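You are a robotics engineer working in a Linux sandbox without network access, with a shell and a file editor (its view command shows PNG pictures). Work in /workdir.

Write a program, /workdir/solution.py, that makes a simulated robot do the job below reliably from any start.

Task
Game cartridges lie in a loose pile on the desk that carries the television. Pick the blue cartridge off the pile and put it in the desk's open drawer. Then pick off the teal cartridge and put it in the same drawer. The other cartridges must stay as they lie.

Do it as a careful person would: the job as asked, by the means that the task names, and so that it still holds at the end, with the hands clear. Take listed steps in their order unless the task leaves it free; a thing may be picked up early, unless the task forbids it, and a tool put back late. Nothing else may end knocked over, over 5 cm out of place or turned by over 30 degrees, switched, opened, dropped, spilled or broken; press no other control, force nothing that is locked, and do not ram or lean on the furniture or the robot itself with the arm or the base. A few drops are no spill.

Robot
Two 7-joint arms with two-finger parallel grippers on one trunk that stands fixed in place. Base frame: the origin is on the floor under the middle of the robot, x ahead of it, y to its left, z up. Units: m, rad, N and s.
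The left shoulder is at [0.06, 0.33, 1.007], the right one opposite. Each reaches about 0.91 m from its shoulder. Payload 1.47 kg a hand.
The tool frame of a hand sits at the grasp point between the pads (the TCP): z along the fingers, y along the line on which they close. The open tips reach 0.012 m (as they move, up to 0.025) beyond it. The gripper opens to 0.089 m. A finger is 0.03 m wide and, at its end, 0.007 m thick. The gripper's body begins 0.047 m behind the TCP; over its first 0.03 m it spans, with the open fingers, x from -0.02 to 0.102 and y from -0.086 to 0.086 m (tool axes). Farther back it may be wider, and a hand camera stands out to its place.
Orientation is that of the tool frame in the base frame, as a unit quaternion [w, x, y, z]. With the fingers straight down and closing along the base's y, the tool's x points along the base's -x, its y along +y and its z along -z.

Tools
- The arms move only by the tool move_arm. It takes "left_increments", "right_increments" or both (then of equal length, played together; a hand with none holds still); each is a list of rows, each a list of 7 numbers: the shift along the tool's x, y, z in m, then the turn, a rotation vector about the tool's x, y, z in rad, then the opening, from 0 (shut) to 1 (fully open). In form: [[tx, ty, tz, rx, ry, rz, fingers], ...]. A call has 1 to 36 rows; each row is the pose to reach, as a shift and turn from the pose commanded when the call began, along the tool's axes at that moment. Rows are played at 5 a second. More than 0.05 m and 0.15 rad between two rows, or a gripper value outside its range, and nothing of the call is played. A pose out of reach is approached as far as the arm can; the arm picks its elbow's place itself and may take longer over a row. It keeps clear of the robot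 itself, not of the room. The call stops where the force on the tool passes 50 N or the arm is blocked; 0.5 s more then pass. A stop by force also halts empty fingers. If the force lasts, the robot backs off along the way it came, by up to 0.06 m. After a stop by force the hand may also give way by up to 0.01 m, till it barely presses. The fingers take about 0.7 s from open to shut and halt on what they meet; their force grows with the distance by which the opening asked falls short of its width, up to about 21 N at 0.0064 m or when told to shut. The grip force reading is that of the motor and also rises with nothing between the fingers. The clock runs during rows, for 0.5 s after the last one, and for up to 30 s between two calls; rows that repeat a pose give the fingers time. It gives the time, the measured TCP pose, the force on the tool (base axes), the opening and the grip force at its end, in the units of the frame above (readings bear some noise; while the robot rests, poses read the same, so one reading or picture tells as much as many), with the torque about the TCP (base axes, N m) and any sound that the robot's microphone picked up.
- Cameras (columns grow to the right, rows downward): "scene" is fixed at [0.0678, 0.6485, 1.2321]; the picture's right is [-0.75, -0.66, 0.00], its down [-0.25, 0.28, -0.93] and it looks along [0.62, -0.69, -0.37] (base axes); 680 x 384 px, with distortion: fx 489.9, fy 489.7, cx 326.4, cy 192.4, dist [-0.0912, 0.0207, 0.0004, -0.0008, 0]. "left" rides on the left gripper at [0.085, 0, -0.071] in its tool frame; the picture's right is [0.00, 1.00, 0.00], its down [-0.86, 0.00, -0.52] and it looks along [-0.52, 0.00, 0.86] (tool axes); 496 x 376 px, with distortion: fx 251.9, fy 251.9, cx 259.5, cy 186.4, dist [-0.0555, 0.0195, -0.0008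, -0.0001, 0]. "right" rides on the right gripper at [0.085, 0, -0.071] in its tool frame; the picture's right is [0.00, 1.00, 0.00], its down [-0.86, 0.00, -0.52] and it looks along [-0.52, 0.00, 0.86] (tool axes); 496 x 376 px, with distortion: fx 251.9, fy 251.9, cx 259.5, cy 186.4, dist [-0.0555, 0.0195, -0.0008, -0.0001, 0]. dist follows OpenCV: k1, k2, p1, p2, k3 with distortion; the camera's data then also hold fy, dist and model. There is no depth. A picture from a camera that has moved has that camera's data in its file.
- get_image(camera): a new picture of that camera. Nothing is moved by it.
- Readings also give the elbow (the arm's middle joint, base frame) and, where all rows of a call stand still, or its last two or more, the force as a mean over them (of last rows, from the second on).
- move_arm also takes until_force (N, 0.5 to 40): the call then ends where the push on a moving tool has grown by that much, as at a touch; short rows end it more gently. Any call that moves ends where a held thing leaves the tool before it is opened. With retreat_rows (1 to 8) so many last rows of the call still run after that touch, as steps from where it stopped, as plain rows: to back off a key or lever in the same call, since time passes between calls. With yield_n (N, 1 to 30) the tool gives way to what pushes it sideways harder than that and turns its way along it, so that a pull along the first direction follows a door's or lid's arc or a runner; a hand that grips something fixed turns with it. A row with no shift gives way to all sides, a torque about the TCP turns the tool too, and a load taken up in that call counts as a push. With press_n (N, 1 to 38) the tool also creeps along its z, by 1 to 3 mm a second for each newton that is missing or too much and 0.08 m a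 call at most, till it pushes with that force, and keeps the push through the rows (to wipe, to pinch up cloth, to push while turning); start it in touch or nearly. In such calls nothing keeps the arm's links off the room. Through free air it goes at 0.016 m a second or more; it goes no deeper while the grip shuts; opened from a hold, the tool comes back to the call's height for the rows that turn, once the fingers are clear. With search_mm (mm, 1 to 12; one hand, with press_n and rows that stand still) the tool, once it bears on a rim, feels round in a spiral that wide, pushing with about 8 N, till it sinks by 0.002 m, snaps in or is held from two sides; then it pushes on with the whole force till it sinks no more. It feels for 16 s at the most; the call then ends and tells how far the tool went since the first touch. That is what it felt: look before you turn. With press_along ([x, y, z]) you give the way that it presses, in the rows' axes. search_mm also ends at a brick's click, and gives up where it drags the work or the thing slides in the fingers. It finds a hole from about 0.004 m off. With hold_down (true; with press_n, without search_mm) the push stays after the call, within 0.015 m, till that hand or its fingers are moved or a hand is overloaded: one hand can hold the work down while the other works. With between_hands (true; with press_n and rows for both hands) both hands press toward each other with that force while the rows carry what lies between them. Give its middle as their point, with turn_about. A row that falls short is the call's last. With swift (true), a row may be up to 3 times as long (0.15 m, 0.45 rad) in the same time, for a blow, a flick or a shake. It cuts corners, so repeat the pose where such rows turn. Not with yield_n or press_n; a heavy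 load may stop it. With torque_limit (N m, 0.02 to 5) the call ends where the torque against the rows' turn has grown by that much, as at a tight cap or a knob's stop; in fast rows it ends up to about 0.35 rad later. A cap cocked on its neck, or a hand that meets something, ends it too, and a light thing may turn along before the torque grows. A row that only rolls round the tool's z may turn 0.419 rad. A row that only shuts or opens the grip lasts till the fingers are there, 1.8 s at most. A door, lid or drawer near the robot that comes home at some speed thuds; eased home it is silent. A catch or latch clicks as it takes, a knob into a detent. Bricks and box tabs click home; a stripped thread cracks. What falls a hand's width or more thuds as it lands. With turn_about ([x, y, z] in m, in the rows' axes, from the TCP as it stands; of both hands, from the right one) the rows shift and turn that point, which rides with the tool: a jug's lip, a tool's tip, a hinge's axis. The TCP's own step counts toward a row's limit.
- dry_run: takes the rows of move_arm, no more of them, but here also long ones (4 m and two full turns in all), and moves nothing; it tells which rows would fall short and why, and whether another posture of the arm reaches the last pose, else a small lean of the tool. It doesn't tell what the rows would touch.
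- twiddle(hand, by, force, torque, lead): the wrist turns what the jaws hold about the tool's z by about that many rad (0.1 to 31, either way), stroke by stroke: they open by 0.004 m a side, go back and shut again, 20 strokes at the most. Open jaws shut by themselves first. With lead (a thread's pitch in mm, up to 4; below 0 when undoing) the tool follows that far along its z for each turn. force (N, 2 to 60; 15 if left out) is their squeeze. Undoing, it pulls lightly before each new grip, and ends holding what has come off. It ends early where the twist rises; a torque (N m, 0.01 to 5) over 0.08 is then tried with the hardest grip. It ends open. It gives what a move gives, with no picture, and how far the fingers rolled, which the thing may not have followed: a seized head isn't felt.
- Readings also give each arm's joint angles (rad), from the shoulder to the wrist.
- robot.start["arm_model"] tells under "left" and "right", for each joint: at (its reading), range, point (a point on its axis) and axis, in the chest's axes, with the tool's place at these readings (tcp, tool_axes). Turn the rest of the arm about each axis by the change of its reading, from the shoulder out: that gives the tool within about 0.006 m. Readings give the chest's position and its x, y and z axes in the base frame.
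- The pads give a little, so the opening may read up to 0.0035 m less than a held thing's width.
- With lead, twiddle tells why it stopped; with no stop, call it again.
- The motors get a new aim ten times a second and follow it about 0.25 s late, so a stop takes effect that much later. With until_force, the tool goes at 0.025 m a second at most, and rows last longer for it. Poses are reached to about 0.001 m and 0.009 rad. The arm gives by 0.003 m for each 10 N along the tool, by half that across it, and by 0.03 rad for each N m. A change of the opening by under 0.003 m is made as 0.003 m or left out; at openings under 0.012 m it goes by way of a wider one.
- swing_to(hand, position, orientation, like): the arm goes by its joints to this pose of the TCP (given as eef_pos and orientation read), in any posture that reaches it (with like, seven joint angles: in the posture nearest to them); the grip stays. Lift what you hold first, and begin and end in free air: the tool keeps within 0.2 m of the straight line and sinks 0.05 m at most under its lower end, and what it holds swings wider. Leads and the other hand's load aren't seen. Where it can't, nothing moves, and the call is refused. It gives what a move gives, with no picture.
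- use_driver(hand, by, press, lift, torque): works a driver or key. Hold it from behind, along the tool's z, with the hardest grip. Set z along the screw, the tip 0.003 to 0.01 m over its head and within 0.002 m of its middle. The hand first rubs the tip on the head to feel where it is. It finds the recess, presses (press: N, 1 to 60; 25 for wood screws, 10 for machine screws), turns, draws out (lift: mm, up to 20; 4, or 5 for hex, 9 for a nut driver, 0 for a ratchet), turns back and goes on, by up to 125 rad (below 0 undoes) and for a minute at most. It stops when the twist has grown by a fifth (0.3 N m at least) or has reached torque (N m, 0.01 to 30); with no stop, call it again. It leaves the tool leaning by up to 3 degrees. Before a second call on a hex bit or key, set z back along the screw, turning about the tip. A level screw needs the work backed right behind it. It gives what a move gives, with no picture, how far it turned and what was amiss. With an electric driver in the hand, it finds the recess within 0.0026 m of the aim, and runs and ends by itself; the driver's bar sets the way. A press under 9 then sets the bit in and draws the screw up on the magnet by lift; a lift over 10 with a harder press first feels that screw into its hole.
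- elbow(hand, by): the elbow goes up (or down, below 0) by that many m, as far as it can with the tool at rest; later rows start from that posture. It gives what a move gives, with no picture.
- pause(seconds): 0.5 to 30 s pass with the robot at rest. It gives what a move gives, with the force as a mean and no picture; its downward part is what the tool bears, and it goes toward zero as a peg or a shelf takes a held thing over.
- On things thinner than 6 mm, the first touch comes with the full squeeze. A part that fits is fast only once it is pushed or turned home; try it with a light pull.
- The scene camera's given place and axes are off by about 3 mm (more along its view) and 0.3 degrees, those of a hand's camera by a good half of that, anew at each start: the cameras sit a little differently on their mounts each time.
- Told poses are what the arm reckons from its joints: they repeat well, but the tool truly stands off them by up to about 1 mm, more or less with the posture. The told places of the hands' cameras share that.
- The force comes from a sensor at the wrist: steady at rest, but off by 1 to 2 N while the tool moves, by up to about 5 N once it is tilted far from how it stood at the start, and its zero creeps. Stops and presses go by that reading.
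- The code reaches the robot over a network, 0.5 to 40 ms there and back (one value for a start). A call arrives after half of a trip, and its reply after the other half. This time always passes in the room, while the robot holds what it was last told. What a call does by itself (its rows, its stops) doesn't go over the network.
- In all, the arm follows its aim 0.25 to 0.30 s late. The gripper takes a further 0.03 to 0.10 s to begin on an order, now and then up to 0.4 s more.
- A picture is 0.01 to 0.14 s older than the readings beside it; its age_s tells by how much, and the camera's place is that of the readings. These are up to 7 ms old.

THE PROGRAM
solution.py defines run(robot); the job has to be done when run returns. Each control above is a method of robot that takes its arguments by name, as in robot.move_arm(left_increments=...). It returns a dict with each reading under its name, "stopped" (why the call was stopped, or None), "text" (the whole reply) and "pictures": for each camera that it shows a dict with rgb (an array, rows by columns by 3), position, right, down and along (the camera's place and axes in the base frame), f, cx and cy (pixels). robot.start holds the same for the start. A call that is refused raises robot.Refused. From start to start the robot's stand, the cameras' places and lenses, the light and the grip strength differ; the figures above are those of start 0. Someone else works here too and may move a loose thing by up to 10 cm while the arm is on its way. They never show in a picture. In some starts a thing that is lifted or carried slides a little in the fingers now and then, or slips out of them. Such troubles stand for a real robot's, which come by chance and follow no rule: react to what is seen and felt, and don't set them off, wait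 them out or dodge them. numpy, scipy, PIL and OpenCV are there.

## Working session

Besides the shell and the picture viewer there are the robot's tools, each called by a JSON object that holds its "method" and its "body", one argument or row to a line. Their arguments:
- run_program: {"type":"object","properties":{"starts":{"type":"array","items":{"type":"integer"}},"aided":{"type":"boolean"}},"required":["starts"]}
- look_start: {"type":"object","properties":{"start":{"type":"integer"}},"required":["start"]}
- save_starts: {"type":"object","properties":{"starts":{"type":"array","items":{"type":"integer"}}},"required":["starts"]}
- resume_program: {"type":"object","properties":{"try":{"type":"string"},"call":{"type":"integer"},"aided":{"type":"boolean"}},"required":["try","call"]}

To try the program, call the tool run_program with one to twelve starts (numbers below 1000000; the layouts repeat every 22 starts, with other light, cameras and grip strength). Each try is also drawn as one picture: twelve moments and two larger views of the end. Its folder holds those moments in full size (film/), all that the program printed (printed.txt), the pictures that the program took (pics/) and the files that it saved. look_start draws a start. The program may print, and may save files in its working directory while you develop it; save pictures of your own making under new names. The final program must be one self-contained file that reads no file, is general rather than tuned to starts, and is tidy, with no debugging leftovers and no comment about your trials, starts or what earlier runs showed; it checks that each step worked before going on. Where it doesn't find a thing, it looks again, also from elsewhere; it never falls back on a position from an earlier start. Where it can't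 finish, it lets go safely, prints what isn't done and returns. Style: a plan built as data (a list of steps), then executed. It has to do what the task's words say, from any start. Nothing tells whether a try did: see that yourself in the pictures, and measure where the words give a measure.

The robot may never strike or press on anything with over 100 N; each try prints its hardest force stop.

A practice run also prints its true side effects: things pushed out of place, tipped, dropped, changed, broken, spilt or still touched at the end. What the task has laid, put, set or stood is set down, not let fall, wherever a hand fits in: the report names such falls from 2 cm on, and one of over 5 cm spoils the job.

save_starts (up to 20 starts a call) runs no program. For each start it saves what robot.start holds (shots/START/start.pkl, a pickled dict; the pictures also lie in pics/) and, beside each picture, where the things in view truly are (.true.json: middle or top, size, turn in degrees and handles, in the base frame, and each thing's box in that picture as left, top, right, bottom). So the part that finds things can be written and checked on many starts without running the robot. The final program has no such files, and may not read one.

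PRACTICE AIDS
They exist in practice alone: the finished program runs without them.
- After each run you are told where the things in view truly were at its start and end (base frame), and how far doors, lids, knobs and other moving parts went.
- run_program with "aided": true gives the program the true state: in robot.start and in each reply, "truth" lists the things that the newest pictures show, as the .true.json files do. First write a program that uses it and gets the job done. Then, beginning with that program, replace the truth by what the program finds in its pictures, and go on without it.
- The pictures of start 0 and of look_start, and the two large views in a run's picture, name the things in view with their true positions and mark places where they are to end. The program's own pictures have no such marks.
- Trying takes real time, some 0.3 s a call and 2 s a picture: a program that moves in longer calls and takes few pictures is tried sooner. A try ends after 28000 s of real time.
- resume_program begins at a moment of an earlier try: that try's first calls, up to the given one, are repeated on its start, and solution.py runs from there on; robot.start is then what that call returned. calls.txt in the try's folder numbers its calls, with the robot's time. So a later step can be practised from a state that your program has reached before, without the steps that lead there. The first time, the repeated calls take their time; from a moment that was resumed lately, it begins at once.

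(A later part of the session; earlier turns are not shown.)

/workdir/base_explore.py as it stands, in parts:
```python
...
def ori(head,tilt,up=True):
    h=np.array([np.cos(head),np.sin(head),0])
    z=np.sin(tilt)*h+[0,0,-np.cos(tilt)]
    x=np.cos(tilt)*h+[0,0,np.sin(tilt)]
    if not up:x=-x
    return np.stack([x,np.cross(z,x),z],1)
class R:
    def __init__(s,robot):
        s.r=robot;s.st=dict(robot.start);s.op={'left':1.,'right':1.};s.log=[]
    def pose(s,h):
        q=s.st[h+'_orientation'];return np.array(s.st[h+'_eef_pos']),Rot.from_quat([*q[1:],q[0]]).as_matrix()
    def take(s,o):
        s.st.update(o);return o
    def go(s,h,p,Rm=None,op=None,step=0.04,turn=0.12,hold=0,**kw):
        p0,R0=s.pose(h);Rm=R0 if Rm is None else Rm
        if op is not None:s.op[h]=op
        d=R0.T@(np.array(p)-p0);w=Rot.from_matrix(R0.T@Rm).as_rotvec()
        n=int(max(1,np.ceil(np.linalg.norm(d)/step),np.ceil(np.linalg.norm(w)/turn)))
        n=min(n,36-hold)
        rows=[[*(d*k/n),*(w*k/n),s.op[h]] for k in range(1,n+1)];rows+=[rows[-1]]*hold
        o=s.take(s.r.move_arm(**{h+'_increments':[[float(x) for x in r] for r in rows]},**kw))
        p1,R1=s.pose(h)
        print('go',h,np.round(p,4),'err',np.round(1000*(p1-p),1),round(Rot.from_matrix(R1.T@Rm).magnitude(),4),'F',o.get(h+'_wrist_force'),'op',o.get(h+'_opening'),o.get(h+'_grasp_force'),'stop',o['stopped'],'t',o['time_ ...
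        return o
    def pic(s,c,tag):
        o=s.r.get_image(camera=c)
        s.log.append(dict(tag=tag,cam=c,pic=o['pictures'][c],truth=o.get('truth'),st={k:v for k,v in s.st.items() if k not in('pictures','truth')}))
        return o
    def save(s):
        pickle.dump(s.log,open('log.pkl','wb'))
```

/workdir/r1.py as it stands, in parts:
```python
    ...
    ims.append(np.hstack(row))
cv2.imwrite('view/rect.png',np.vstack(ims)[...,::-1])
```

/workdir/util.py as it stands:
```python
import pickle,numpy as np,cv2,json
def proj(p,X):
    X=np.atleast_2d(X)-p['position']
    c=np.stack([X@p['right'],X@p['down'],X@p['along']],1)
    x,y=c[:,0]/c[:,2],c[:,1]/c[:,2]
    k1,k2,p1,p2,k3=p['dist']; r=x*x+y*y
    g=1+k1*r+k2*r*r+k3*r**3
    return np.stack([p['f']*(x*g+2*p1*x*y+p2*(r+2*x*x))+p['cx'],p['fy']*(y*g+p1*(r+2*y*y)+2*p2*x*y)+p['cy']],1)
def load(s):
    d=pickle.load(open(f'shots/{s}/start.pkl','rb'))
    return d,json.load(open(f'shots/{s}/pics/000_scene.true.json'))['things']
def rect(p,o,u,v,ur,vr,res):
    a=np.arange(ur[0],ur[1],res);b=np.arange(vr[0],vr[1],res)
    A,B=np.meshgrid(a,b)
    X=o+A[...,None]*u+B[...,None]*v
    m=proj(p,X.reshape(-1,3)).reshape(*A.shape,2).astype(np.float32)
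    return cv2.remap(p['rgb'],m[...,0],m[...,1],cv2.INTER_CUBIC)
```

View /workdir/runs/004_start5/film.png

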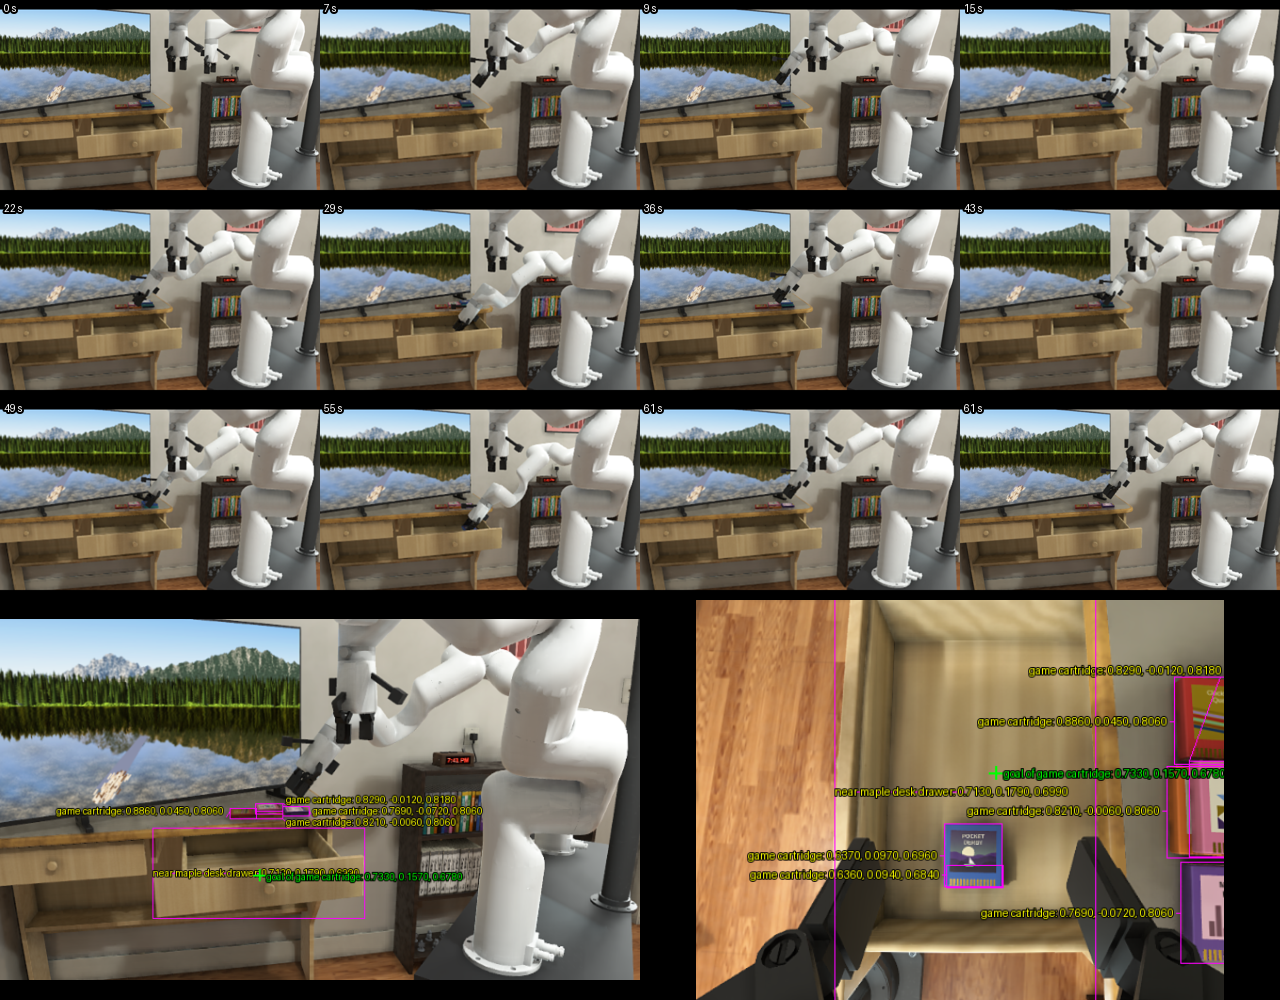

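```bash
cd /workdir; cat > r2.py <<'E'
from util import *
from scipy.spatial.transform import Rotation as Rot
ims=[]
for s,h,ax in [(19,'right',0),(18,'left',0),(27,'left',0),(0,'left',1)]:
    d,t=load(s)
    q=d[h+'_orientation'];R=Rot.from_quat([*q[1:],q[0]]).as_matrix();o=np.array(d[h+'_eef_pos'])
    p=d['pictures']['scene']
    print(s,R.T@(p['position']-o))
    im=rect(p,o,R[:,ax],R[:,2],(-0.11,0.13),(-0.26,0.04),0.0006)
    for x in range(-100,130,20):
        X=int((x+110)/.6);cv2.line(im,(X,0),(X,500),(255,255,0),1) if x%40==0 else None;cv2.putText(im,str(x),(X-12,20),0,0.3,(255,0,0),1)
    for y in range(-240,40,20):
        Y=int((y+260)/.6);cv2.line(im,(0,Y),(400,Y),(255,255,0),1) if y%40==0 else None;cv2.putText(im,str(y),(2,Y+4),0,0.3,(255,0,0),1)
    ims.append(im)
cv2.imwrite('view/rect.png',np.hstack([i[:500,:400] for i in ims])[...,::-1])
E
python3 r2.py
```

```text
19 [ 0.15720852 -0.50939183 -0.11900012]
18 [ 0.0512  0.6774 -0.1049]
27 [-0.13872438  0.67308781 -0.05649184]
0 [ 0.38766245  0.44258201 -0.1657    ]
```

View /workdir/view/rect.png

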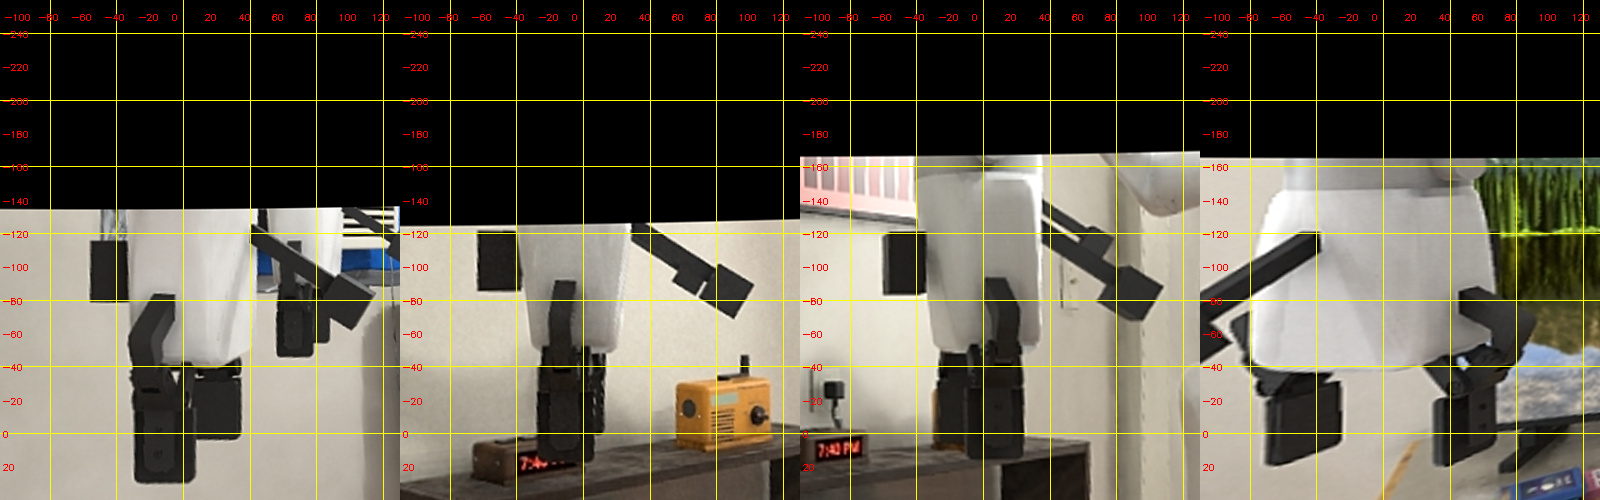

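```bash
cd /workdir; sed -i "s/        print('go',h,/        print(file=LOG,*('go',h,/; s/list(o.get('pictures',{})))/))/; s/^class R:/LOG=open('log.txt','w',buffering=1)\nclass R:/" base_explore.py; cat base_explore.py > solution.py; cat >> solution.py <<'E'
def run(robot):
    r=R(robot)
    r.go('left',[0.35,0.4,1.1])
    c=robot.start['pictures']['scene'];p=c['position']+0.45*c['along'];p[2]=0.98
    hd=np.arctan2(*(p-c['position'])[1::-1])
    for k in (0,1,2):
        r.go('right',p,ori(hd+np.pi-k*np.pi/2,0),op=1);r.pic('scene',f'h{k}')
    r.go('right',p,None,op=0.79,hold=3);r.pic('scene',f'h3')
    r.save()
E
```

```text
(no output)
```

{"method": "run_program", "body": {
  "starts": [19],
  "aided": true
}}

```text
start 19: the program ran to its end; ended at 14 s after 9 calls; force stops 0; side effects: none; picture: runs/005_start19/film.png
truly, at the start (base frame, m): game cartridge middle [0.772, -0.055, 0.83], turned -45.0 degrees; near maple desk drawer compartment top [0.733, 0.157, 0.678], turned -132.0 degrees; game cartridge middle [0.768, -0.059, 0.818], turned -45.0 degrees; game cartridge middle [0.829, -0.012, 0.818], turned -45.0 degrees
truly, at the end (base frame, m): game cartridge middle [0.772, -0.055, 0.83], turned -45.0 degrees; near maple desk drawer compartment top [0.733, 0.157, 0.678], turned -132.0 degrees; game cartridge middle [0.768, -0.059, 0.818], turned -45.0 degrees; game cartridge middle [0.829, -0.012, 0.818], turned -45.0 degrees; game cartridge middle [0.769, -0.072, 0.806], turned -45.0 degrees
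```

```bash
cd /workdir; cat > r2.py <<'E'
from util import *
from scipy.spatial.transform import Rotation as Rot
ims=[]
for e in pickle.load(open('runs/005_start19/log.pkl','rb')):
    d=e['st'];h='right'
    q=d[h+'_orientation'];R=Rot.from_quat([*q[1:],q[0]]).as_matrix();o=np.array(d[h+'_eef_pos'])
    p=e['pic']; c=R.T@(p['position']-o);print(c)
    ax=int(abs(c[0])>abs(c[1]))
    im=rect(p,o,R[:,ax],R[:,2],(-0.12,0.12),(-0.26,0.04),0.0006)
    for x in range(-100,130,20):
        X=int((x+120)/.6);cv2.line(im,(X,0),(X,500),(255,255,0),1) if x%40==0 else None;cv2.putText(im,str(x),(X-12,20),0,0.3,(255,0,0),1)
    for y in range(-240,40,20):
        Y=int((y+260)/.6);cv2.line(im,(0,Y),(400,Y),(255,255,0),1) if y%40==0 else None;cv2.putText(im,str(y),(2,Y+4),0,0.3,(255,0,0),1)
    ims.append(im)
cv2.imwrite('view/rect.png',np.hstack([i[:500,:400] for i in ims])[...,::-1])
E
python3 r2.py
```

```text
[ 4.22106358e-01  2.90093642e-04 -2.32236471e-01]
[ 0.00087497 -0.42498246 -0.23217888]
[-0.42203633  0.00346827 -0.23284649]
[-0.42201018  0.00332988 -0.23384657]
```

View /workdir/view/rect.png

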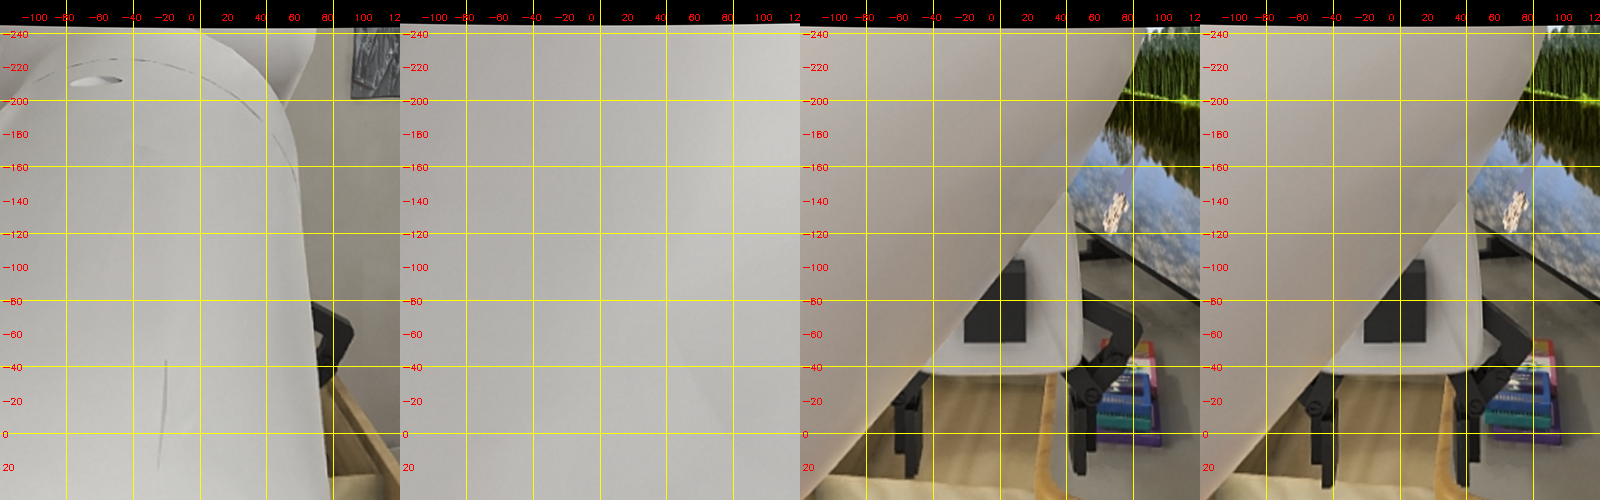

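```bash
cd /workdir; cat base_explore.py > solution.py; cat >> solution.py <<'E'
def carts(o):
    return [t for t in o['truth'] if t['name']=='game cartridge']
def run(robot):
    r=R(robot);T=robot.start['truth']
    b=np.array(T[0]['centre']);o=np.array([t for t in T if 'top' in t][0]['top'])
    a=np.radians(48);u=np.array([np.cos(a),np.sin(a),0]);v=np.array([np.sin(a),-np.cos(a),0]);Z=np.array([0,0,1.])
    hd=np.radians(45);h=np.array([np.cos(hd),np.sin(hd),0]);y=np.array([h[1],-h[0],0])
    Rg=ori(hd,np.radians(36));Rp=ori(a,np.radians(36))
    last={}
    def tr(x,tag):
        C=carts(x);rel=np.round(1000*(np.array(C[idx]['centre'])-r.pose('right')[0]),1)
        print('  TRUE',tag,[(t['centre'],t['yaw'],t['tilt']) for t in C][:6],'rel',rel,file=LOG)
        if tag in('shut','lift','over','in','down'): print(tag[0],rel[2],C[idx]['tilt'],end=' ')
        if x['stopped'] and 'left the' in x['stopped']: print('LOST',tag,x['time_s'],C[idx])
        if tag in('n1','n2','pre','at') and np.linalg.norm(np.array(C[idx]['centre'])-b)>0.002: print('MOVED',tag,C[idx])
        return x
    idx=0
    r.go('left',[0.38,0.38,1.12],ori(np.radians(-20),np.radians(20),False));r.pic('left','SL')
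    r.go('right',[0.52,-0.15,1.12],ori(np.radians(20),np.radians(65)));r.pic('right','SR');r.pic('scene','SS')
    r.go('right',b-0.14*h+0.2*Z,Rg);tr(r.pic('right','F1'),'far')
    r.go('right',o-0.17*u-0.08*v+0.32*Z,Rg);r.pic('right','D1')
    r.go('right',o-0.05*u+0.04*v+0.32*Z,Rg);r.pic('right','D2')
    for idx,uu,off in [(0,-0.045,-0.012),(1,-0.06,0.0)]:
      for att in range(4):
        b=np.array(carts(r.st)[idx]['centre']) if att else np.array(T[0 if idx==0 else 2]['centre'])
        r.go('right',b-0.03*h+0.09*Z-0.03*y,Rg,op=1);tr(r.pic('right',f'near1_{idx}'),'n1')
        r.go('right',b-0.03*h+0.09*Z+0.03*y,Rg);x=r.pic('right',f'near2_{idx}');tr(x,'n2')
        b=np.array(carts(x)[idx]['centre'])
        r.go('right',b+0.055*Z+off*h,Rg);x=r.pic('right',f'pre_{idx}');tr(x,'pre')
        b=np.array(carts(x)[idx]['centre']);g=b+off*h
        x=r.go('right',g+0.021*Z,Rg,step=0.005,until_force=4.0);tr(x,'at')
        x=r.go('right',g+0.021*Z,Rg,op=0.65,hold=4);tr(x,'shut')
        x=tr(r.go('right',g+0.06*Z,Rg,step=0.01),'lift');r.pic('right',f'lift_{idx}')
        if x['right_opening']>0.065:break
      pl=o+uu*u-0.03*v
      x=r.go('right',np.r_[pl[:2],b[2]+0.06],Rp,step=0.03);tr(x,'over')
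      x=r.go('right',pl+0.06*Z,Rp,step=0.01,until_force=6.0);tr(x,'in')
      x=r.go('right',pl+0.015*Z,Rp,step=0.003,until_force=2.0);tr(x,'down');print('z',x['right_eef_pos'][2])
      p,_=r.pose('right')
      r.go('right',p,None,op=0.92,hold=4)
      r.go('right',p+0.2*Z,None,step=0.02);tr(r.pic('right',f'after_{idx}'),'after')
    r.save()
E
```

```text
(no output)
```

{"method": "run_program", "body": {
  "starts": [5,6,7,8,9,10,11,12,13,14,15,16],
  "aided": true
}}

```text
start 5: the program ran to its end; ended at 68 s after 43 calls; force stops 0; side effects: none; picture: runs/006_start5/film.png
truly, at the start (base frame, m): game cartridge middle [0.772, -0.055, 0.83], turned -45.0 degrees; near maple desk drawer compartment top [0.733, 0.157, 0.678], turned -132.0 degrees; game cartridge middle [0.768, -0.059, 0.818], turned -45.0 degrees; game cartridge middle [0.829, -0.012, 0.818], turned -45.0 degrees; game cartridge middle [0.769, -0.072, 0.806], turned -45.0 degrees
truly, at the end (base frame, m): game cartridge middle [0.69, 0.154, 0.684], turned -42.0 degrees; near maple desk drawer compartment top [0.733, 0.157, 0.678], turned -132.0 degrees; game cartridge middle [0.671, 0.132, 0.696], turned -42.0 degrees; game cartridge middle [0.829, -0.012, 0.818], turned -45.0 degrees; near maple desk drawer middle [0.713, 0.179, 0.699], slid to 0.28 (shut 0.0, open 0.28); game cartridge middle [0.821, -0.006, 0.806], turned -45.0 degrees; game cartridge middle [0.769, -0.072, 0.806], turned -45.0 degrees; game cartridge middle [0.886, 0.045, 0.806], turned -45.0 degrees; television middle [1.08, 0.144, 1.097], turned -110.0 degrees
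truly, parts that move: television source button slides from 0 (shut) to 3 (open) mm: -0 at the start, -0 to -0 on the way, -0 at the end; television power button slides from 0 (shut) to 3 (open) mm: -0 at the start, -0 to -0 on the way, -0 at the end; near maple desk drawer slides from 0 (shut) to 280 (open) mm: 280 at the start, 280 to 280 on the way, 280 at the end
s -19.8 90 l -20.1 90 o -19.7 90 i -20.5 90 d -20.1 90 z 0.7041
s -20.9 90 l -20.5 90 o -20.4 90 i -21.0 90 d -21.0 90 z 0.717

start 6: the program ran to its end; ended at 64 s after 43 calls; force stops 0; side effects: none; picture: runs/006_start6/film.png
truly, at the start (base frame, m): game cartridge middle [0.843, -0.055, 0.83], turned -45.0 degrees; near maple desk drawer compartment top [0.804, 0.156, 0.678], turned -132.0 degrees; game cartridge middle [0.838, -0.06, 0.818], turned -45.0 degrees; game cartridge middle [0.9, -0.012, 0.818], turned -45.0 degrees
truly, at the end (base frame, m): game cartridge middle [0.758, 0.151, 0.684], turned -42.0 degrees; near maple desk drawer compartment top [0.804, 0.156, 0.678], turned -132.0 degrees; game cartridge middle [0.741, 0.133, 0.696], turned -42.0 degrees; game cartridge middle [0.9, -0.012, 0.818], turned -45.0 degrees; near maple desk drawer middle [0.783, 0.178, 0.699], slid to 0.28 (shut 0.0, open 0.28); game cartridge middle [0.891, -0.007, 0.806], turned -45.0 degrees; game cartridge middle [0.84, -0.072, 0.806], turned -45.0 degrees; game cartridge middle [0.956, 0.044, 0.806], turned -45.0 degrees; television middle [1.15, 0.144, 1.097], turned -110.0 degrees
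truly, parts that move: television source button slides from 0 (shut) to 3 (open) mm: -0 at the start, -0 to -0 on the way, -0 at the end; television power button slides from 0 (shut) to 3 (open) mm: -0 at the start, -0 to -0 on the way, -0 at the end; near maple desk drawer slides from 0 (shut) to 280 (open) mm: 280 at the start, 280 to 280 on the way, 280 at the end
s -21.2 90 l -21.8 91 o -22.0 90 i -21.3 90 d -21.7 90 z 0.7057
s -22.1 90 l -21.8 90 o -22.1 89 i -22.0 90 d -22.3 90 z 0.7183

start 7: the program ran to its end; ended at 67 s after 43 calls; force stops 0; side effects: none; picture: runs/006_start7/film.png
truly, at the start (base frame, m): game cartridge middle [0.737, -0.019, 0.83], turned -45.0 degrees; near maple desk drawer compartment top [0.698, 0.192, 0.678], turned -132.0 degrees; game cartridge middle [0.732, -0.024, 0.818], turned -45.0 degrees; game cartridge middle [0.794, 0.023, 0.818], turned -45.0 degrees; game cartridge middle [0.734, -0.037, 0.806], turned -45.0 degrees; near maple desk drawer middle [0.677, 0.214, 0.699], slid to 0.28 (shut 0.0, open 0.28); game cartridge middle [0.785, 0.029, 0.806], turned -45.0 degrees
truly, at the end (base frame, m): game cartridge middle [0.654, 0.188, 0.684], turned -42.0 degrees; near maple desk drawer compartment top [0.698, 0.192, 0.678], turned -132.0 degrees; game cartridge middle [0.636, 0.168, 0.696], turned -42.0 degrees; game cartridge middle [0.794, 0.023, 0.818], turned -45.0 degrees; near maple desk drawer middle [0.677, 0.214, 0.699], slid to 0.28 (shut 0.0, open 0.28); game cartridge middle [0.785, 0.029, 0.806], turned -45.0 degrees; game cartridge middle [0.734, -0.037, 0.806], turned -45.0 degrees; game cartridge middle [0.85, 0.08, 0.806], turned -45.0 degrees
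truly, parts that move: near maple desk drawer slides from 0 (shut) to 280 (open) mm: 280 at the start, 280 to 280 on the way, 280 at the end; television power button slides from 0 (shut) to 3 (open) mm: -0 at the start, -0 to -0 on the way, -0 at the end; television source button slides from 0 (shut) to 3 (open) mm: -0 at the start, -0 to -0 on the way, -0 at the end
s -20.9 90 l -20.7 90 o -20.5 90 i -20.9 90 d -20.9 90 z 0.7049
s -20.1 90 l -20.5 90 o -20.2 90 i -20.1 90 d -20.1 90 z 0.7161

start 8: the program ran to its end; ended at 67 s after 53 calls; force stops 0; side effects: none; picture: runs/006_start8/film.png
truly, at the start (base frame, m): game cartridge middle [0.772, -0.055, 0.83], turned -45.0 degrees; near maple desk drawer compartment top [0.734, 0.156, 0.678], turned -132.0 degrees; game cartridge middle [0.768, -0.06, 0.818], turned -45.0 degrees; game cartridge middle [0.829, -0.012, 0.818], turned -45.0 degrees; game cartridge middle [0.769, -0.072, 0.806], turned -45.0 degrees
truly, at the end (base frame, m): game cartridge middle [0.671, 0.131, 0.696], turned -42.0 degrees; near maple desk drawer compartment top [0.734, 0.156, 0.678], turned -132.0 degrees; game cartridge middle [0.672, 0.132, 0.684], turned -43.0 degrees; game cartridge middle [0.829, -0.012, 0.818], turned -45.0 degrees; near maple desk drawer middle [0.713, 0.178, 0.699], slid to 0.28 (shut 0.0, open 0.28); game cartridge middle [0.821, -0.007, 0.806], turned -45.0 degrees; game cartridge middle [0.769, -0.072, 0.806], turned -45.0 degrees; game cartridge middle [0.886, 0.044, 0.806], turned -45.0 degrees
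truly, parts that move: television source button slides from 0 (shut) to 3 (open) mm: -0 at the start, -0 to -0 on the way, -0 at the end; television power button slides from 0 (shut) to 3 (open) mm: -0 at the start, -0 to -0 on the way, -0 at the end; near maple desk drawer slides from 0 (shut) to 280 (open) mm: 280 at the start, 280 to 280 on the way, 280 at the end
s -20.6 90 l -60.0 90 LOST lift 23.6 {'name': 'game cartridge', 'centre': [0.77, -0.057, 0.83], 'size': [0.07, 0.012, 0.075], 'yaw': -45.0, 'tilt': 90, 'foot_top_z': [0.824, 0.836]}
s -21.5 90 l -25.2 98 o -59.9 90 LOST over 32.9 {'name': 'game cartridge', 'centre': [0.762, -0.062, 0.83], 'size': [0.07, 0.012, 0.075], 'yaw': -38.0, 'tilt': 90, 'foot_top_z': [0.824, 0.836]}
i -31.8 90 d -31.8 90 z 0.8618
MOVED n1 {'name': 'game cartridge', 'centre': [0.766, -0.06, 0.818], 'size': [0.07, 0.012, 0.075], 'yaw': -44.0, 'tilt': 90, 'foot_top_z': [0.812, 0.824]}
MOVED n2 {'name': 'game cartridge', 'centre': [0.766, -0.06, 0.818], 'size': [0.07, 0.012, 0.075], 'yaw': -44.0, 'tilt': 90, 'foot_top_z': [0.812, 0.824]}
s -22.0 90 l -21.7 90 o -22.1 90 i -22.0 90 d -21.9 90 z 0.7059

start 9: the program ran to its end; ended at 68 s after 43 calls; force stops 0; side effects: none; picture: runs/006_start9/film.png
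truly, at the start (base frame, m): game cartridge middle [0.772, -0.055, 0.83], turned -45.0 degrees; near maple desk drawer compartment top [0.733, 0.157, 0.678], turned -132.0 degrees; game cartridge middle [0.768, -0.059, 0.818], turned -45.0 degrees; game cartridge middle [0.829, -0.012, 0.818], turned -45.0 degrees; game cartridge middle [0.769, -0.072, 0.806], turned -45.0 degrees
truly, at the end (base frame, m): game cartridge middle [0.69, 0.153, 0.684], turned -42.0 degrees; near maple desk drawer compartment top [0.733, 0.157, 0.678], turned -132.0 degrees; game cartridge middle [0.67, 0.133, 0.696], turned -42.0 degrees; game cartridge middle [0.829, -0.012, 0.818], turned -45.0 degrees; near maple desk drawer middle [0.713, 0.179, 0.699], slid to 0.28 (shut 0.0, open 0.28); game cartridge middle [0.821, -0.006, 0.806], turned -45.0 degrees; game cartridge middle [0.769, -0.072, 0.806], turned -45.0 degrees; game cartridge middle [0.886, 0.045, 0.806], turned -45.0 degrees; television middle [1.08, 0.144, 1.097], turned -110.0 degrees
truly, parts that move: television source button slides from 0 (shut) to 3 (open) mm: -0 at the start, -0 to -0 on the way, -0 at the end; television power button slides from 0 (shut) to 3 (open) mm: -0 at the start, -0 to -0 on the way, -0 at the end; near maple desk drawer slides from 0 (shut) to 280 (open) mm: 280 at the start, 280 to 280 on the way, 280 at the end
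s -21.6 90 l -22.3 90 o -21.5 90 i -21.7 90 d -21.9 90 z 0.7059
s -21.6 90 l -21.5 90 o -21.5 90 i -21.3 90 d -21.6 90 z 0.7176

start 10: the program ran to its end; ended at 65 s after 43 calls; force stops 0; side effects: my cartridge was dropped, not set down; game cartridge was let fall 18 cm into its place; picture: runs/006_start10/film.png
truly, at the start (base frame, m): game cartridge middle [0.772, -0.055, 0.83], turned -45.0 degrees; near maple desk drawer compartment top [0.733, 0.157, 0.678], turned -132.0 degrees; game cartridge middle [0.768, -0.059, 0.818], turned -45.0 degrees; game cartridge middle [0.829, -0.012, 0.818], turned -45.0 degrees; game cartridge middle [0.769, -0.072, 0.806], turned -45.0 degrees; near maple desk drawer middle [0.713, 0.179, 0.699], slid to 0.28 (shut 0.0, open 0.28)
truly, at the end (base frame, m): game cartridge middle [0.653, 0.11, 0.684], turned 130.0 degrees; near maple desk drawer compartment top [0.733, 0.157, 0.678], turned -132.0 degrees; game cartridge middle [0.67, 0.133, 0.696], turned -42.0 degrees; game cartridge middle [0.829, -0.012, 0.818], turned -45.0 degrees; near maple desk drawer middle [0.713, 0.179, 0.699], slid to 0.28 (shut 0.0, open 0.28); game cartridge middle [0.821, -0.006, 0.806], turned -45.0 degrees; game cartridge middle [0.769, -0.072, 0.806], turned -45.0 degrees; game cartridge middle [0.886, 0.045, 0.806], turned -45.0 degrees; television middle [1.08, 0.144, 1.097], turned -110.0 degrees
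truly, parts that move: near maple desk drawer slides from 0 (shut) to 280 (open) mm: 280 at the start, 280 to 280 on the way, 280 at the end; television source button slides from 0 (shut) to 3 (open) mm: -0 at the start, -0 to -0 on the way, -0 at the end; television power button slides from 0 (shut) to 3 (open) mm: -0 at the start, -0 to -0 on the way, -0 at the end
s -21.8 90 l -22.5 90 o -205.3 90 LOST over 25.2 {'name': 'game cartridge', 'centre': [0.653, 0.11, 0.684], 'size': [0.07, 0.012, 0.075], 'yaw': 130.0, 'tilt': 90, 'foot_top_z': [0.678, 0.69]}
i -54.3 90 d -20.0 90 z 0.704
s -20.8 90 l -21.0 90 o -27.4 89 i -26.9 89 d -27.3 90 z 0.7233

start 11: the program ran to its end; ended at 66 s after 43 calls; force stops 0; side effects: none; picture: runs/006_start11/film.png
truly, at the start (base frame, m): game cartridge middle [0.772, -0.055, 0.83], turned -45.0 degrees; near maple desk drawer compartment top [0.733, 0.157, 0.678], turned -132.0 degrees; game cartridge middle [0.768, -0.059, 0.818], turned -45.0 degrees; game cartridge middle [0.829, -0.012, 0.818], turned -45.0 degrees; near maple desk drawer middle [0.713, 0.179, 0.699], slid to 0.28 (shut 0.0, open 0.28); game cartridge middle [0.769, -0.072, 0.806], turned -45.0 degrees
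truly, at the end (base frame, m): game cartridge middle [0.689, 0.152, 0.684], turned -42.0 degrees; near maple desk drawer compartment top [0.733, 0.157, 0.678], turned -132.0 degrees; game cartridge middle [0.671, 0.133, 0.696], turned -42.0 degrees; game cartridge middle [0.829, -0.012, 0.818], turned -45.0 degrees; near maple desk drawer middle [0.713, 0.179, 0.699], slid to 0.28 (shut 0.0, open 0.28); game cartridge middle [0.821, -0.006, 0.806], turned -45.0 degrees; game cartridge middle [0.769, -0.072, 0.806], turned -45.0 degrees; game cartridge middle [0.886, 0.045, 0.806], turned -45.0 degrees; television middle [1.08, 0.144, 1.097], turned -110.0 degrees
truly, parts that move: near maple desk drawer slides from 0 (shut) to 280 (open) mm: 280 at the start, 280 to 280 on the way, 280 at the end; television source button slides from 0 (shut) to 3 (open) mm: -0 at the start, -0 to -0 on the way, -0 at the end; television power button slides from 0 (shut) to 3 (open) mm: -0 at the start, -0 to -0 on the way, -0 at the end
s -21.1 90 l -21.0 90 o -21.0 90 i -21.1 90 d -21.3 90 z 0.7053
s -21.2 90 l -20.6 90 o -20.6 90 i -21.2 90 d -21.3 90 z 0.7173

start 12: the program ran to its end; ended at 69 s after 43 calls; force stops 0; side effects: none; picture: runs/006_start12/film.png
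truly, at the start (base frame, m): game cartridge middle [0.772, -0.055, 0.83], turned -45.0 degrees; near maple desk drawer compartment top [0.733, 0.157, 0.678], turned -132.0 degrees; game cartridge middle [0.768, -0.059, 0.818], turned -45.0 degrees; game cartridge middle [0.829, -0.012, 0.818], turned -45.0 degrees; game cartridge middle [0.769, -0.072, 0.806], turned -45.0 degrees; near maple desk drawer middle [0.713, 0.179, 0.699], slid to 0.28 (shut 0.0, open 0.28)
truly, at the end (base frame, m): game cartridge middle [0.688, 0.154, 0.684], turned -42.0 degrees; near maple desk drawer compartment top [0.733, 0.157, 0.678], turned -132.0 degrees; game cartridge middle [0.669, 0.133, 0.696], turned -42.0 degrees; game cartridge middle [0.829, -0.012, 0.818], turned -45.0 degrees; near maple desk drawer middle [0.713, 0.179, 0.699], slid to 0.28 (shut 0.0, open 0.28); game cartridge middle [0.821, -0.006, 0.806], turned -45.0 degrees; game cartridge middle [0.769, -0.072, 0.806], turned -45.0 degrees; game cartridge middle [0.886, 0.045, 0.806], turned -45.0 degrees; television middle [1.08, 0.144, 1.097], turned -110.0 degrees
truly, parts that move: near maple desk drawer slides from 0 (shut) to 280 (open) mm: 280 at the start, 280 to 280 on the way, 280 at the end; television source button slides from 0 (shut) to 3 (open) mm: -0 at the start, -0 to -0 on the way, -0 at the end; television power button slides from 0 (shut) to 3 (open) mm: -0 at the start, -0 to -0 on the way, -0 at the end
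s -21.1 90 l -21.8 93 o -21.8 93 i -22.0 93 d -22.1 92 z 0.7071
s -22.3 90 l -23.4 89 o -25.8 89 i -26.1 88 d -26.0 89 z 0.722

start 13: the program ran to its end; ended at 69 s after 43 calls; force stops 0; side effects: none; picture: runs/006_start13/film.png
truly, at the start (base frame, m): game cartridge middle [0.772, -0.055, 0.83], turned -45.0 degrees; near maple desk drawer compartment top [0.733, 0.157, 0.678], turned -132.0 degrees; game cartridge middle [0.768, -0.059, 0.818], turned -45.0 degrees; game cartridge middle [0.829, -0.012, 0.818], turned -45.0 degrees; near maple desk drawer middle [0.713, 0.179, 0.699], slid to 0.28 (shut 0.0, open 0.28); game cartridge middle [0.769, -0.072, 0.806], turned -45.0 degrees
truly, at the end (base frame, m): game cartridge middle [0.688, 0.153, 0.684], turned -42.0 degrees; near maple desk drawer compartment top [0.733, 0.157, 0.678], turned -132.0 degrees; game cartridge middle [0.67, 0.133, 0.696], turned -42.0 degrees; game cartridge middle [0.829, -0.012, 0.818], turned -45.0 degrees; near maple desk drawer middle [0.713, 0.179, 0.699], slid to 0.28 (shut 0.0, open 0.28); game cartridge middle [0.821, -0.006, 0.806], turned -45.0 degrees; game cartridge middle [0.769, -0.072, 0.806], turned -45.0 degrees; game cartridge middle [0.886, 0.045, 0.806], turned -45.0 degrees; television middle [1.08, 0.144, 1.097], turned -110.0 degrees
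truly, parts that move: near maple desk drawer slides from 0 (shut) to 280 (open) mm: 280 at the start, 280 to 280 on the way, 280 at the end; television source button slides from 0 (shut) to 3 (open) mm: -0 at the start, -0 to -0 on the way, -0 at the end; television power button slides from 0 (shut) to 3 (open) mm: -0 at the start, -0 to -0 on the way, -0 at the end
s -22.7 90 l -23.0 90 o -23.1 89 i -22.6 90 d -22.6 90 z 0.7066
s -22.0 90 l -21.7 90 o -21.3 90 i -21.2 90 d -21.9 90 z 0.7179

start 14: the program ran to its end; ended at 69 s after 43 calls; force stops 0; side effects: none; picture: runs/006_start14/film.png
truly, at the start (base frame, m): game cartridge middle [0.772, -0.055, 0.83], turned -45.0 degrees; near maple desk drawer compartment top [0.734, 0.156, 0.678], turned -132.0 degrees; game cartridge middle [0.768, -0.06, 0.818], turned -45.0 degrees; game cartridge middle [0.829, -0.012, 0.818], turned -45.0 degrees; near maple desk drawer middle [0.713, 0.178, 0.699], slid to 0.28 (shut 0.0, open 0.28)
truly, at the end (base frame, m): game cartridge middle [0.692, 0.151, 0.684], turned -42.0 degrees; near maple desk drawer compartment top [0.734, 0.156, 0.678], turned -132.0 degrees; game cartridge middle [0.674, 0.131, 0.696], turned -42.0 degrees; game cartridge middle [0.829, -0.012, 0.818], turned -45.0 degrees; near maple desk drawer middle [0.713, 0.178, 0.699], slid to 0.28 (shut 0.0, open 0.28); game cartridge middle [0.821, -0.007, 0.806], turned -45.0 degrees; game cartridge middle [0.769, -0.073, 0.806], turned -45.0 degrees; game cartridge middle [0.886, 0.044, 0.806], turned -45.0 degrees; television middle [1.08, 0.144, 1.097], turned -110.0 degrees
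truly, parts that move: near maple desk drawer slides from 0 (shut) to 280 (open) mm: 280 at the start, 280 to 280 on the way, 280 at the end; television source button slides from 0 (shut) to 3 (open) mm: -0 at the start, -0 to -0 on the way, -0 at the end; television power button slides from 0 (shut) to 3 (open) mm: -0 at the start, -0 to -0 on the way, -0 at the end
s -21.9 90 l -21.8 90 o -22.6 93 i -22.9 93 d -22.2 93 z 0.7082
s -21.1 90 l -21.0 90 o -20.8 90 i -23.7 92 d -23.6 91 z 0.7206

start 15: the program ran to its end; ended at 57 s after 43 calls; force stops 0; side effects: none; picture: runs/006_start15/film.png
truly, at the start (base frame, m): game cartridge middle [0.772, -0.055, 0.83], turned -45.0 degrees; near maple desk drawer compartment top [0.733, 0.157, 0.678], turned -132.0 degrees; game cartridge middle [0.768, -0.059, 0.818], turned -45.0 degrees; game cartridge middle [0.829, -0.012, 0.818], turned -45.0 degrees; game cartridge middle [0.769, -0.072, 0.806], turned -45.0 degrees
truly, at the end (base frame, m): game cartridge middle [0.674, 0.137, 0.696], turned -42.0 degrees; near maple desk drawer compartment top [0.733, 0.157, 0.678], turned -132.0 degrees; game cartridge middle [0.67, 0.133, 0.684], turned -42.0 degrees; game cartridge middle [0.833, -0.007, 0.818], turned -44.0 degrees; near maple desk drawer middle [0.713, 0.179, 0.699], slid to 0.28 (shut 0.0, open 0.28); game cartridge middle [0.821, -0.006, 0.806], turned -45.0 degrees; game cartridge middle [0.769, -0.072, 0.806], turned -45.0 degrees; game cartridge middle [0.886, 0.045, 0.806], turned -45.0 degrees
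truly, parts that move: television source button slides from 0 (shut) to 3 (open) mm: -0 at the start, -0 to -0 on the way, -0 at the end; television power button slides from 0 (shut) to 3 (open) mm: -0 at the start, -0 to -0 on the way, -0 at the end; near maple desk drawer slides from 0 (shut) to 280 (open) mm: 280 at the start, 280 to 280 on the way, 280 at the end
s -21.0 90 l -57.9 87 o -60.3 90 LOST over 22.3 {'name': 'game cartridge', 'centre': [0.769, -0.06, 0.83], 'size': [0.07, 0.012, 0.075], 'yaw': -44.0, 'tilt': 90, 'foot_top_z': [0.824, 0.836]}
i -31.0 90 d -31.0 90 z 0.861
s -20.9 90 l -21.1 90 o -20.8 90 i -24.1 88 d -25.0 88 z 0.71

start 16: the program ran to its end; ended at 66 s after 43 calls; force stops 0; side effects: none; picture: runs/006_start16/film.png
truly, at the start (base frame, m): game cartridge middle [0.772, -0.055, 0.83], turned -45.0 degrees; near maple desk drawer compartment top [0.733, 0.157, 0.678], turned -132.0 degrees; game cartridge middle [0.768, -0.059, 0.818], turned -45.0 degrees; game cartridge middle [0.829, -0.012, 0.818], turned -45.0 degrees; game cartridge middle [0.769, -0.072, 0.806], turned -45.0 degrees
truly, at the end (base frame, m): game cartridge middle [0.689, 0.153, 0.684], turned -42.0 degrees; near maple desk drawer compartment top [0.733, 0.157, 0.678], turned -132.0 degrees; game cartridge middle [0.67, 0.133, 0.696], turned -42.0 degrees; game cartridge middle [0.829, -0.012, 0.818], turned -45.0 degrees; near maple desk drawer middle [0.713, 0.179, 0.699], slid to 0.28 (shut 0.0, open 0.28); game cartridge middle [0.821, -0.006, 0.806], turned -45.0 degrees; game cartridge middle [0.769, -0.072, 0.806], turned -45.0 degrees; game cartridge middle [0.886, 0.045, 0.806], turned -45.0 degrees; television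 middle [1.08, 0.144, 1.097], turned -110.0 degrees
truly, parts that move: television source button slides from 0 (shut) to 3 (open) mm: -0 at the start, -0 to -0 on the way, -0 at the end; television power button slides from 0 (shut) to 3 (open) mm: -0 at the start, -0 to -0 on the way, -0 at the end; near maple desk drawer slides from 0 (shut) to 280 (open) mm: 280 at the start, 280 to 280 on the way, 280 at the end
s -21.6 90 l -21.7 90 o -22.2 93 i -22.1 93 d -22.1 93 z 0.7081
s -21.1 90 l -21.3 90 o -20.9 90 i -21.6 90 d -21.4 90 z 0.7174
```

```bash
cd /workdir; cat base_explore.py > solution.py; cat >> solution.py <<'E'
def carts(o):
    return [t for t in o['truth'] if t['name']=='game cartridge']
def run(robot):
    r=R(robot);T=robot.start['truth']
    b=np.array(T[0]['centre']);o=np.array([t for t in T if 'top' in t][0]['top']);teal=np.array(T[2]['centre'])
    Z=np.array([0,0,1.]);X=np.array([1.,0,0])
    hd=np.radians(45);h=np.array([np.cos(hd),np.sin(hd),0]);y=np.array([h[1],-h[0],0])
    Rg=ori(hd,np.radians(36));R0=ori(0,np.radians(36))
    prev=[None]
    def tr(x,tag):
        C=carts(x);rel=np.round(1000*(np.array(C[0]['centre'])-r.pose('right')[0]),0)
        print('  TRUE',tag,x['time_s'],[(t['centre'],t['yaw'],t['tilt']) for t in C][:2],'rel',rel,file=LOG)
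        if prev[0] is None or np.abs(rel-prev[0]).max()>2: print(tag,x['time_s'],rel,C[0]['tilt'],'L' if x['stopped'] else '',end='; ');prev[0]=rel
        return x
    r.go('left',[0.38,0.38,1.12])
    r.go('right',b-0.05*h+0.1*Z,Rg);r.pic('right','F1')
    r.go('right',b+0.05*Z,Rg)
    r.go('right',b+0.020*Z,Rg,step=0.005)
    tr(r.go('right',b+0.020*Z,Rg,op=0.65,hold=4),'shut')
    tr(r.go('right',b+0.024*Z,Rg),'up')
    c=teal-0.032*X+0.012*Z
    tr(r.go('right',c+0.024*Z,R0,step=0.02),'turn')
    tr(r.go('right',c+0.015*Z,R0,step=0.002,until_force=2),'down')
    p,_=r.pose('right');x=r.go('right',p,R0,op=1,hold=4)
    c=np.array(carts(x)[0]['centre'])
    r.go('right',c+0.007*Z-0.003*X,R0,step=0.003,until_force=3);r.pic('right','deep')
    tr(r.go('right',c+0.007*Z-0.003*X,R0,op=0.65,hold=4),'deep')
    for k in range(14):
        x=tr(r.go('right',c+[[0,0,0.06],[-0.03,-0.06,0.06]][k%2],R0,step=0.02),'c')
        if x['right_opening']<0.06:break
    r.save()
E
```

```text
(no output)
```

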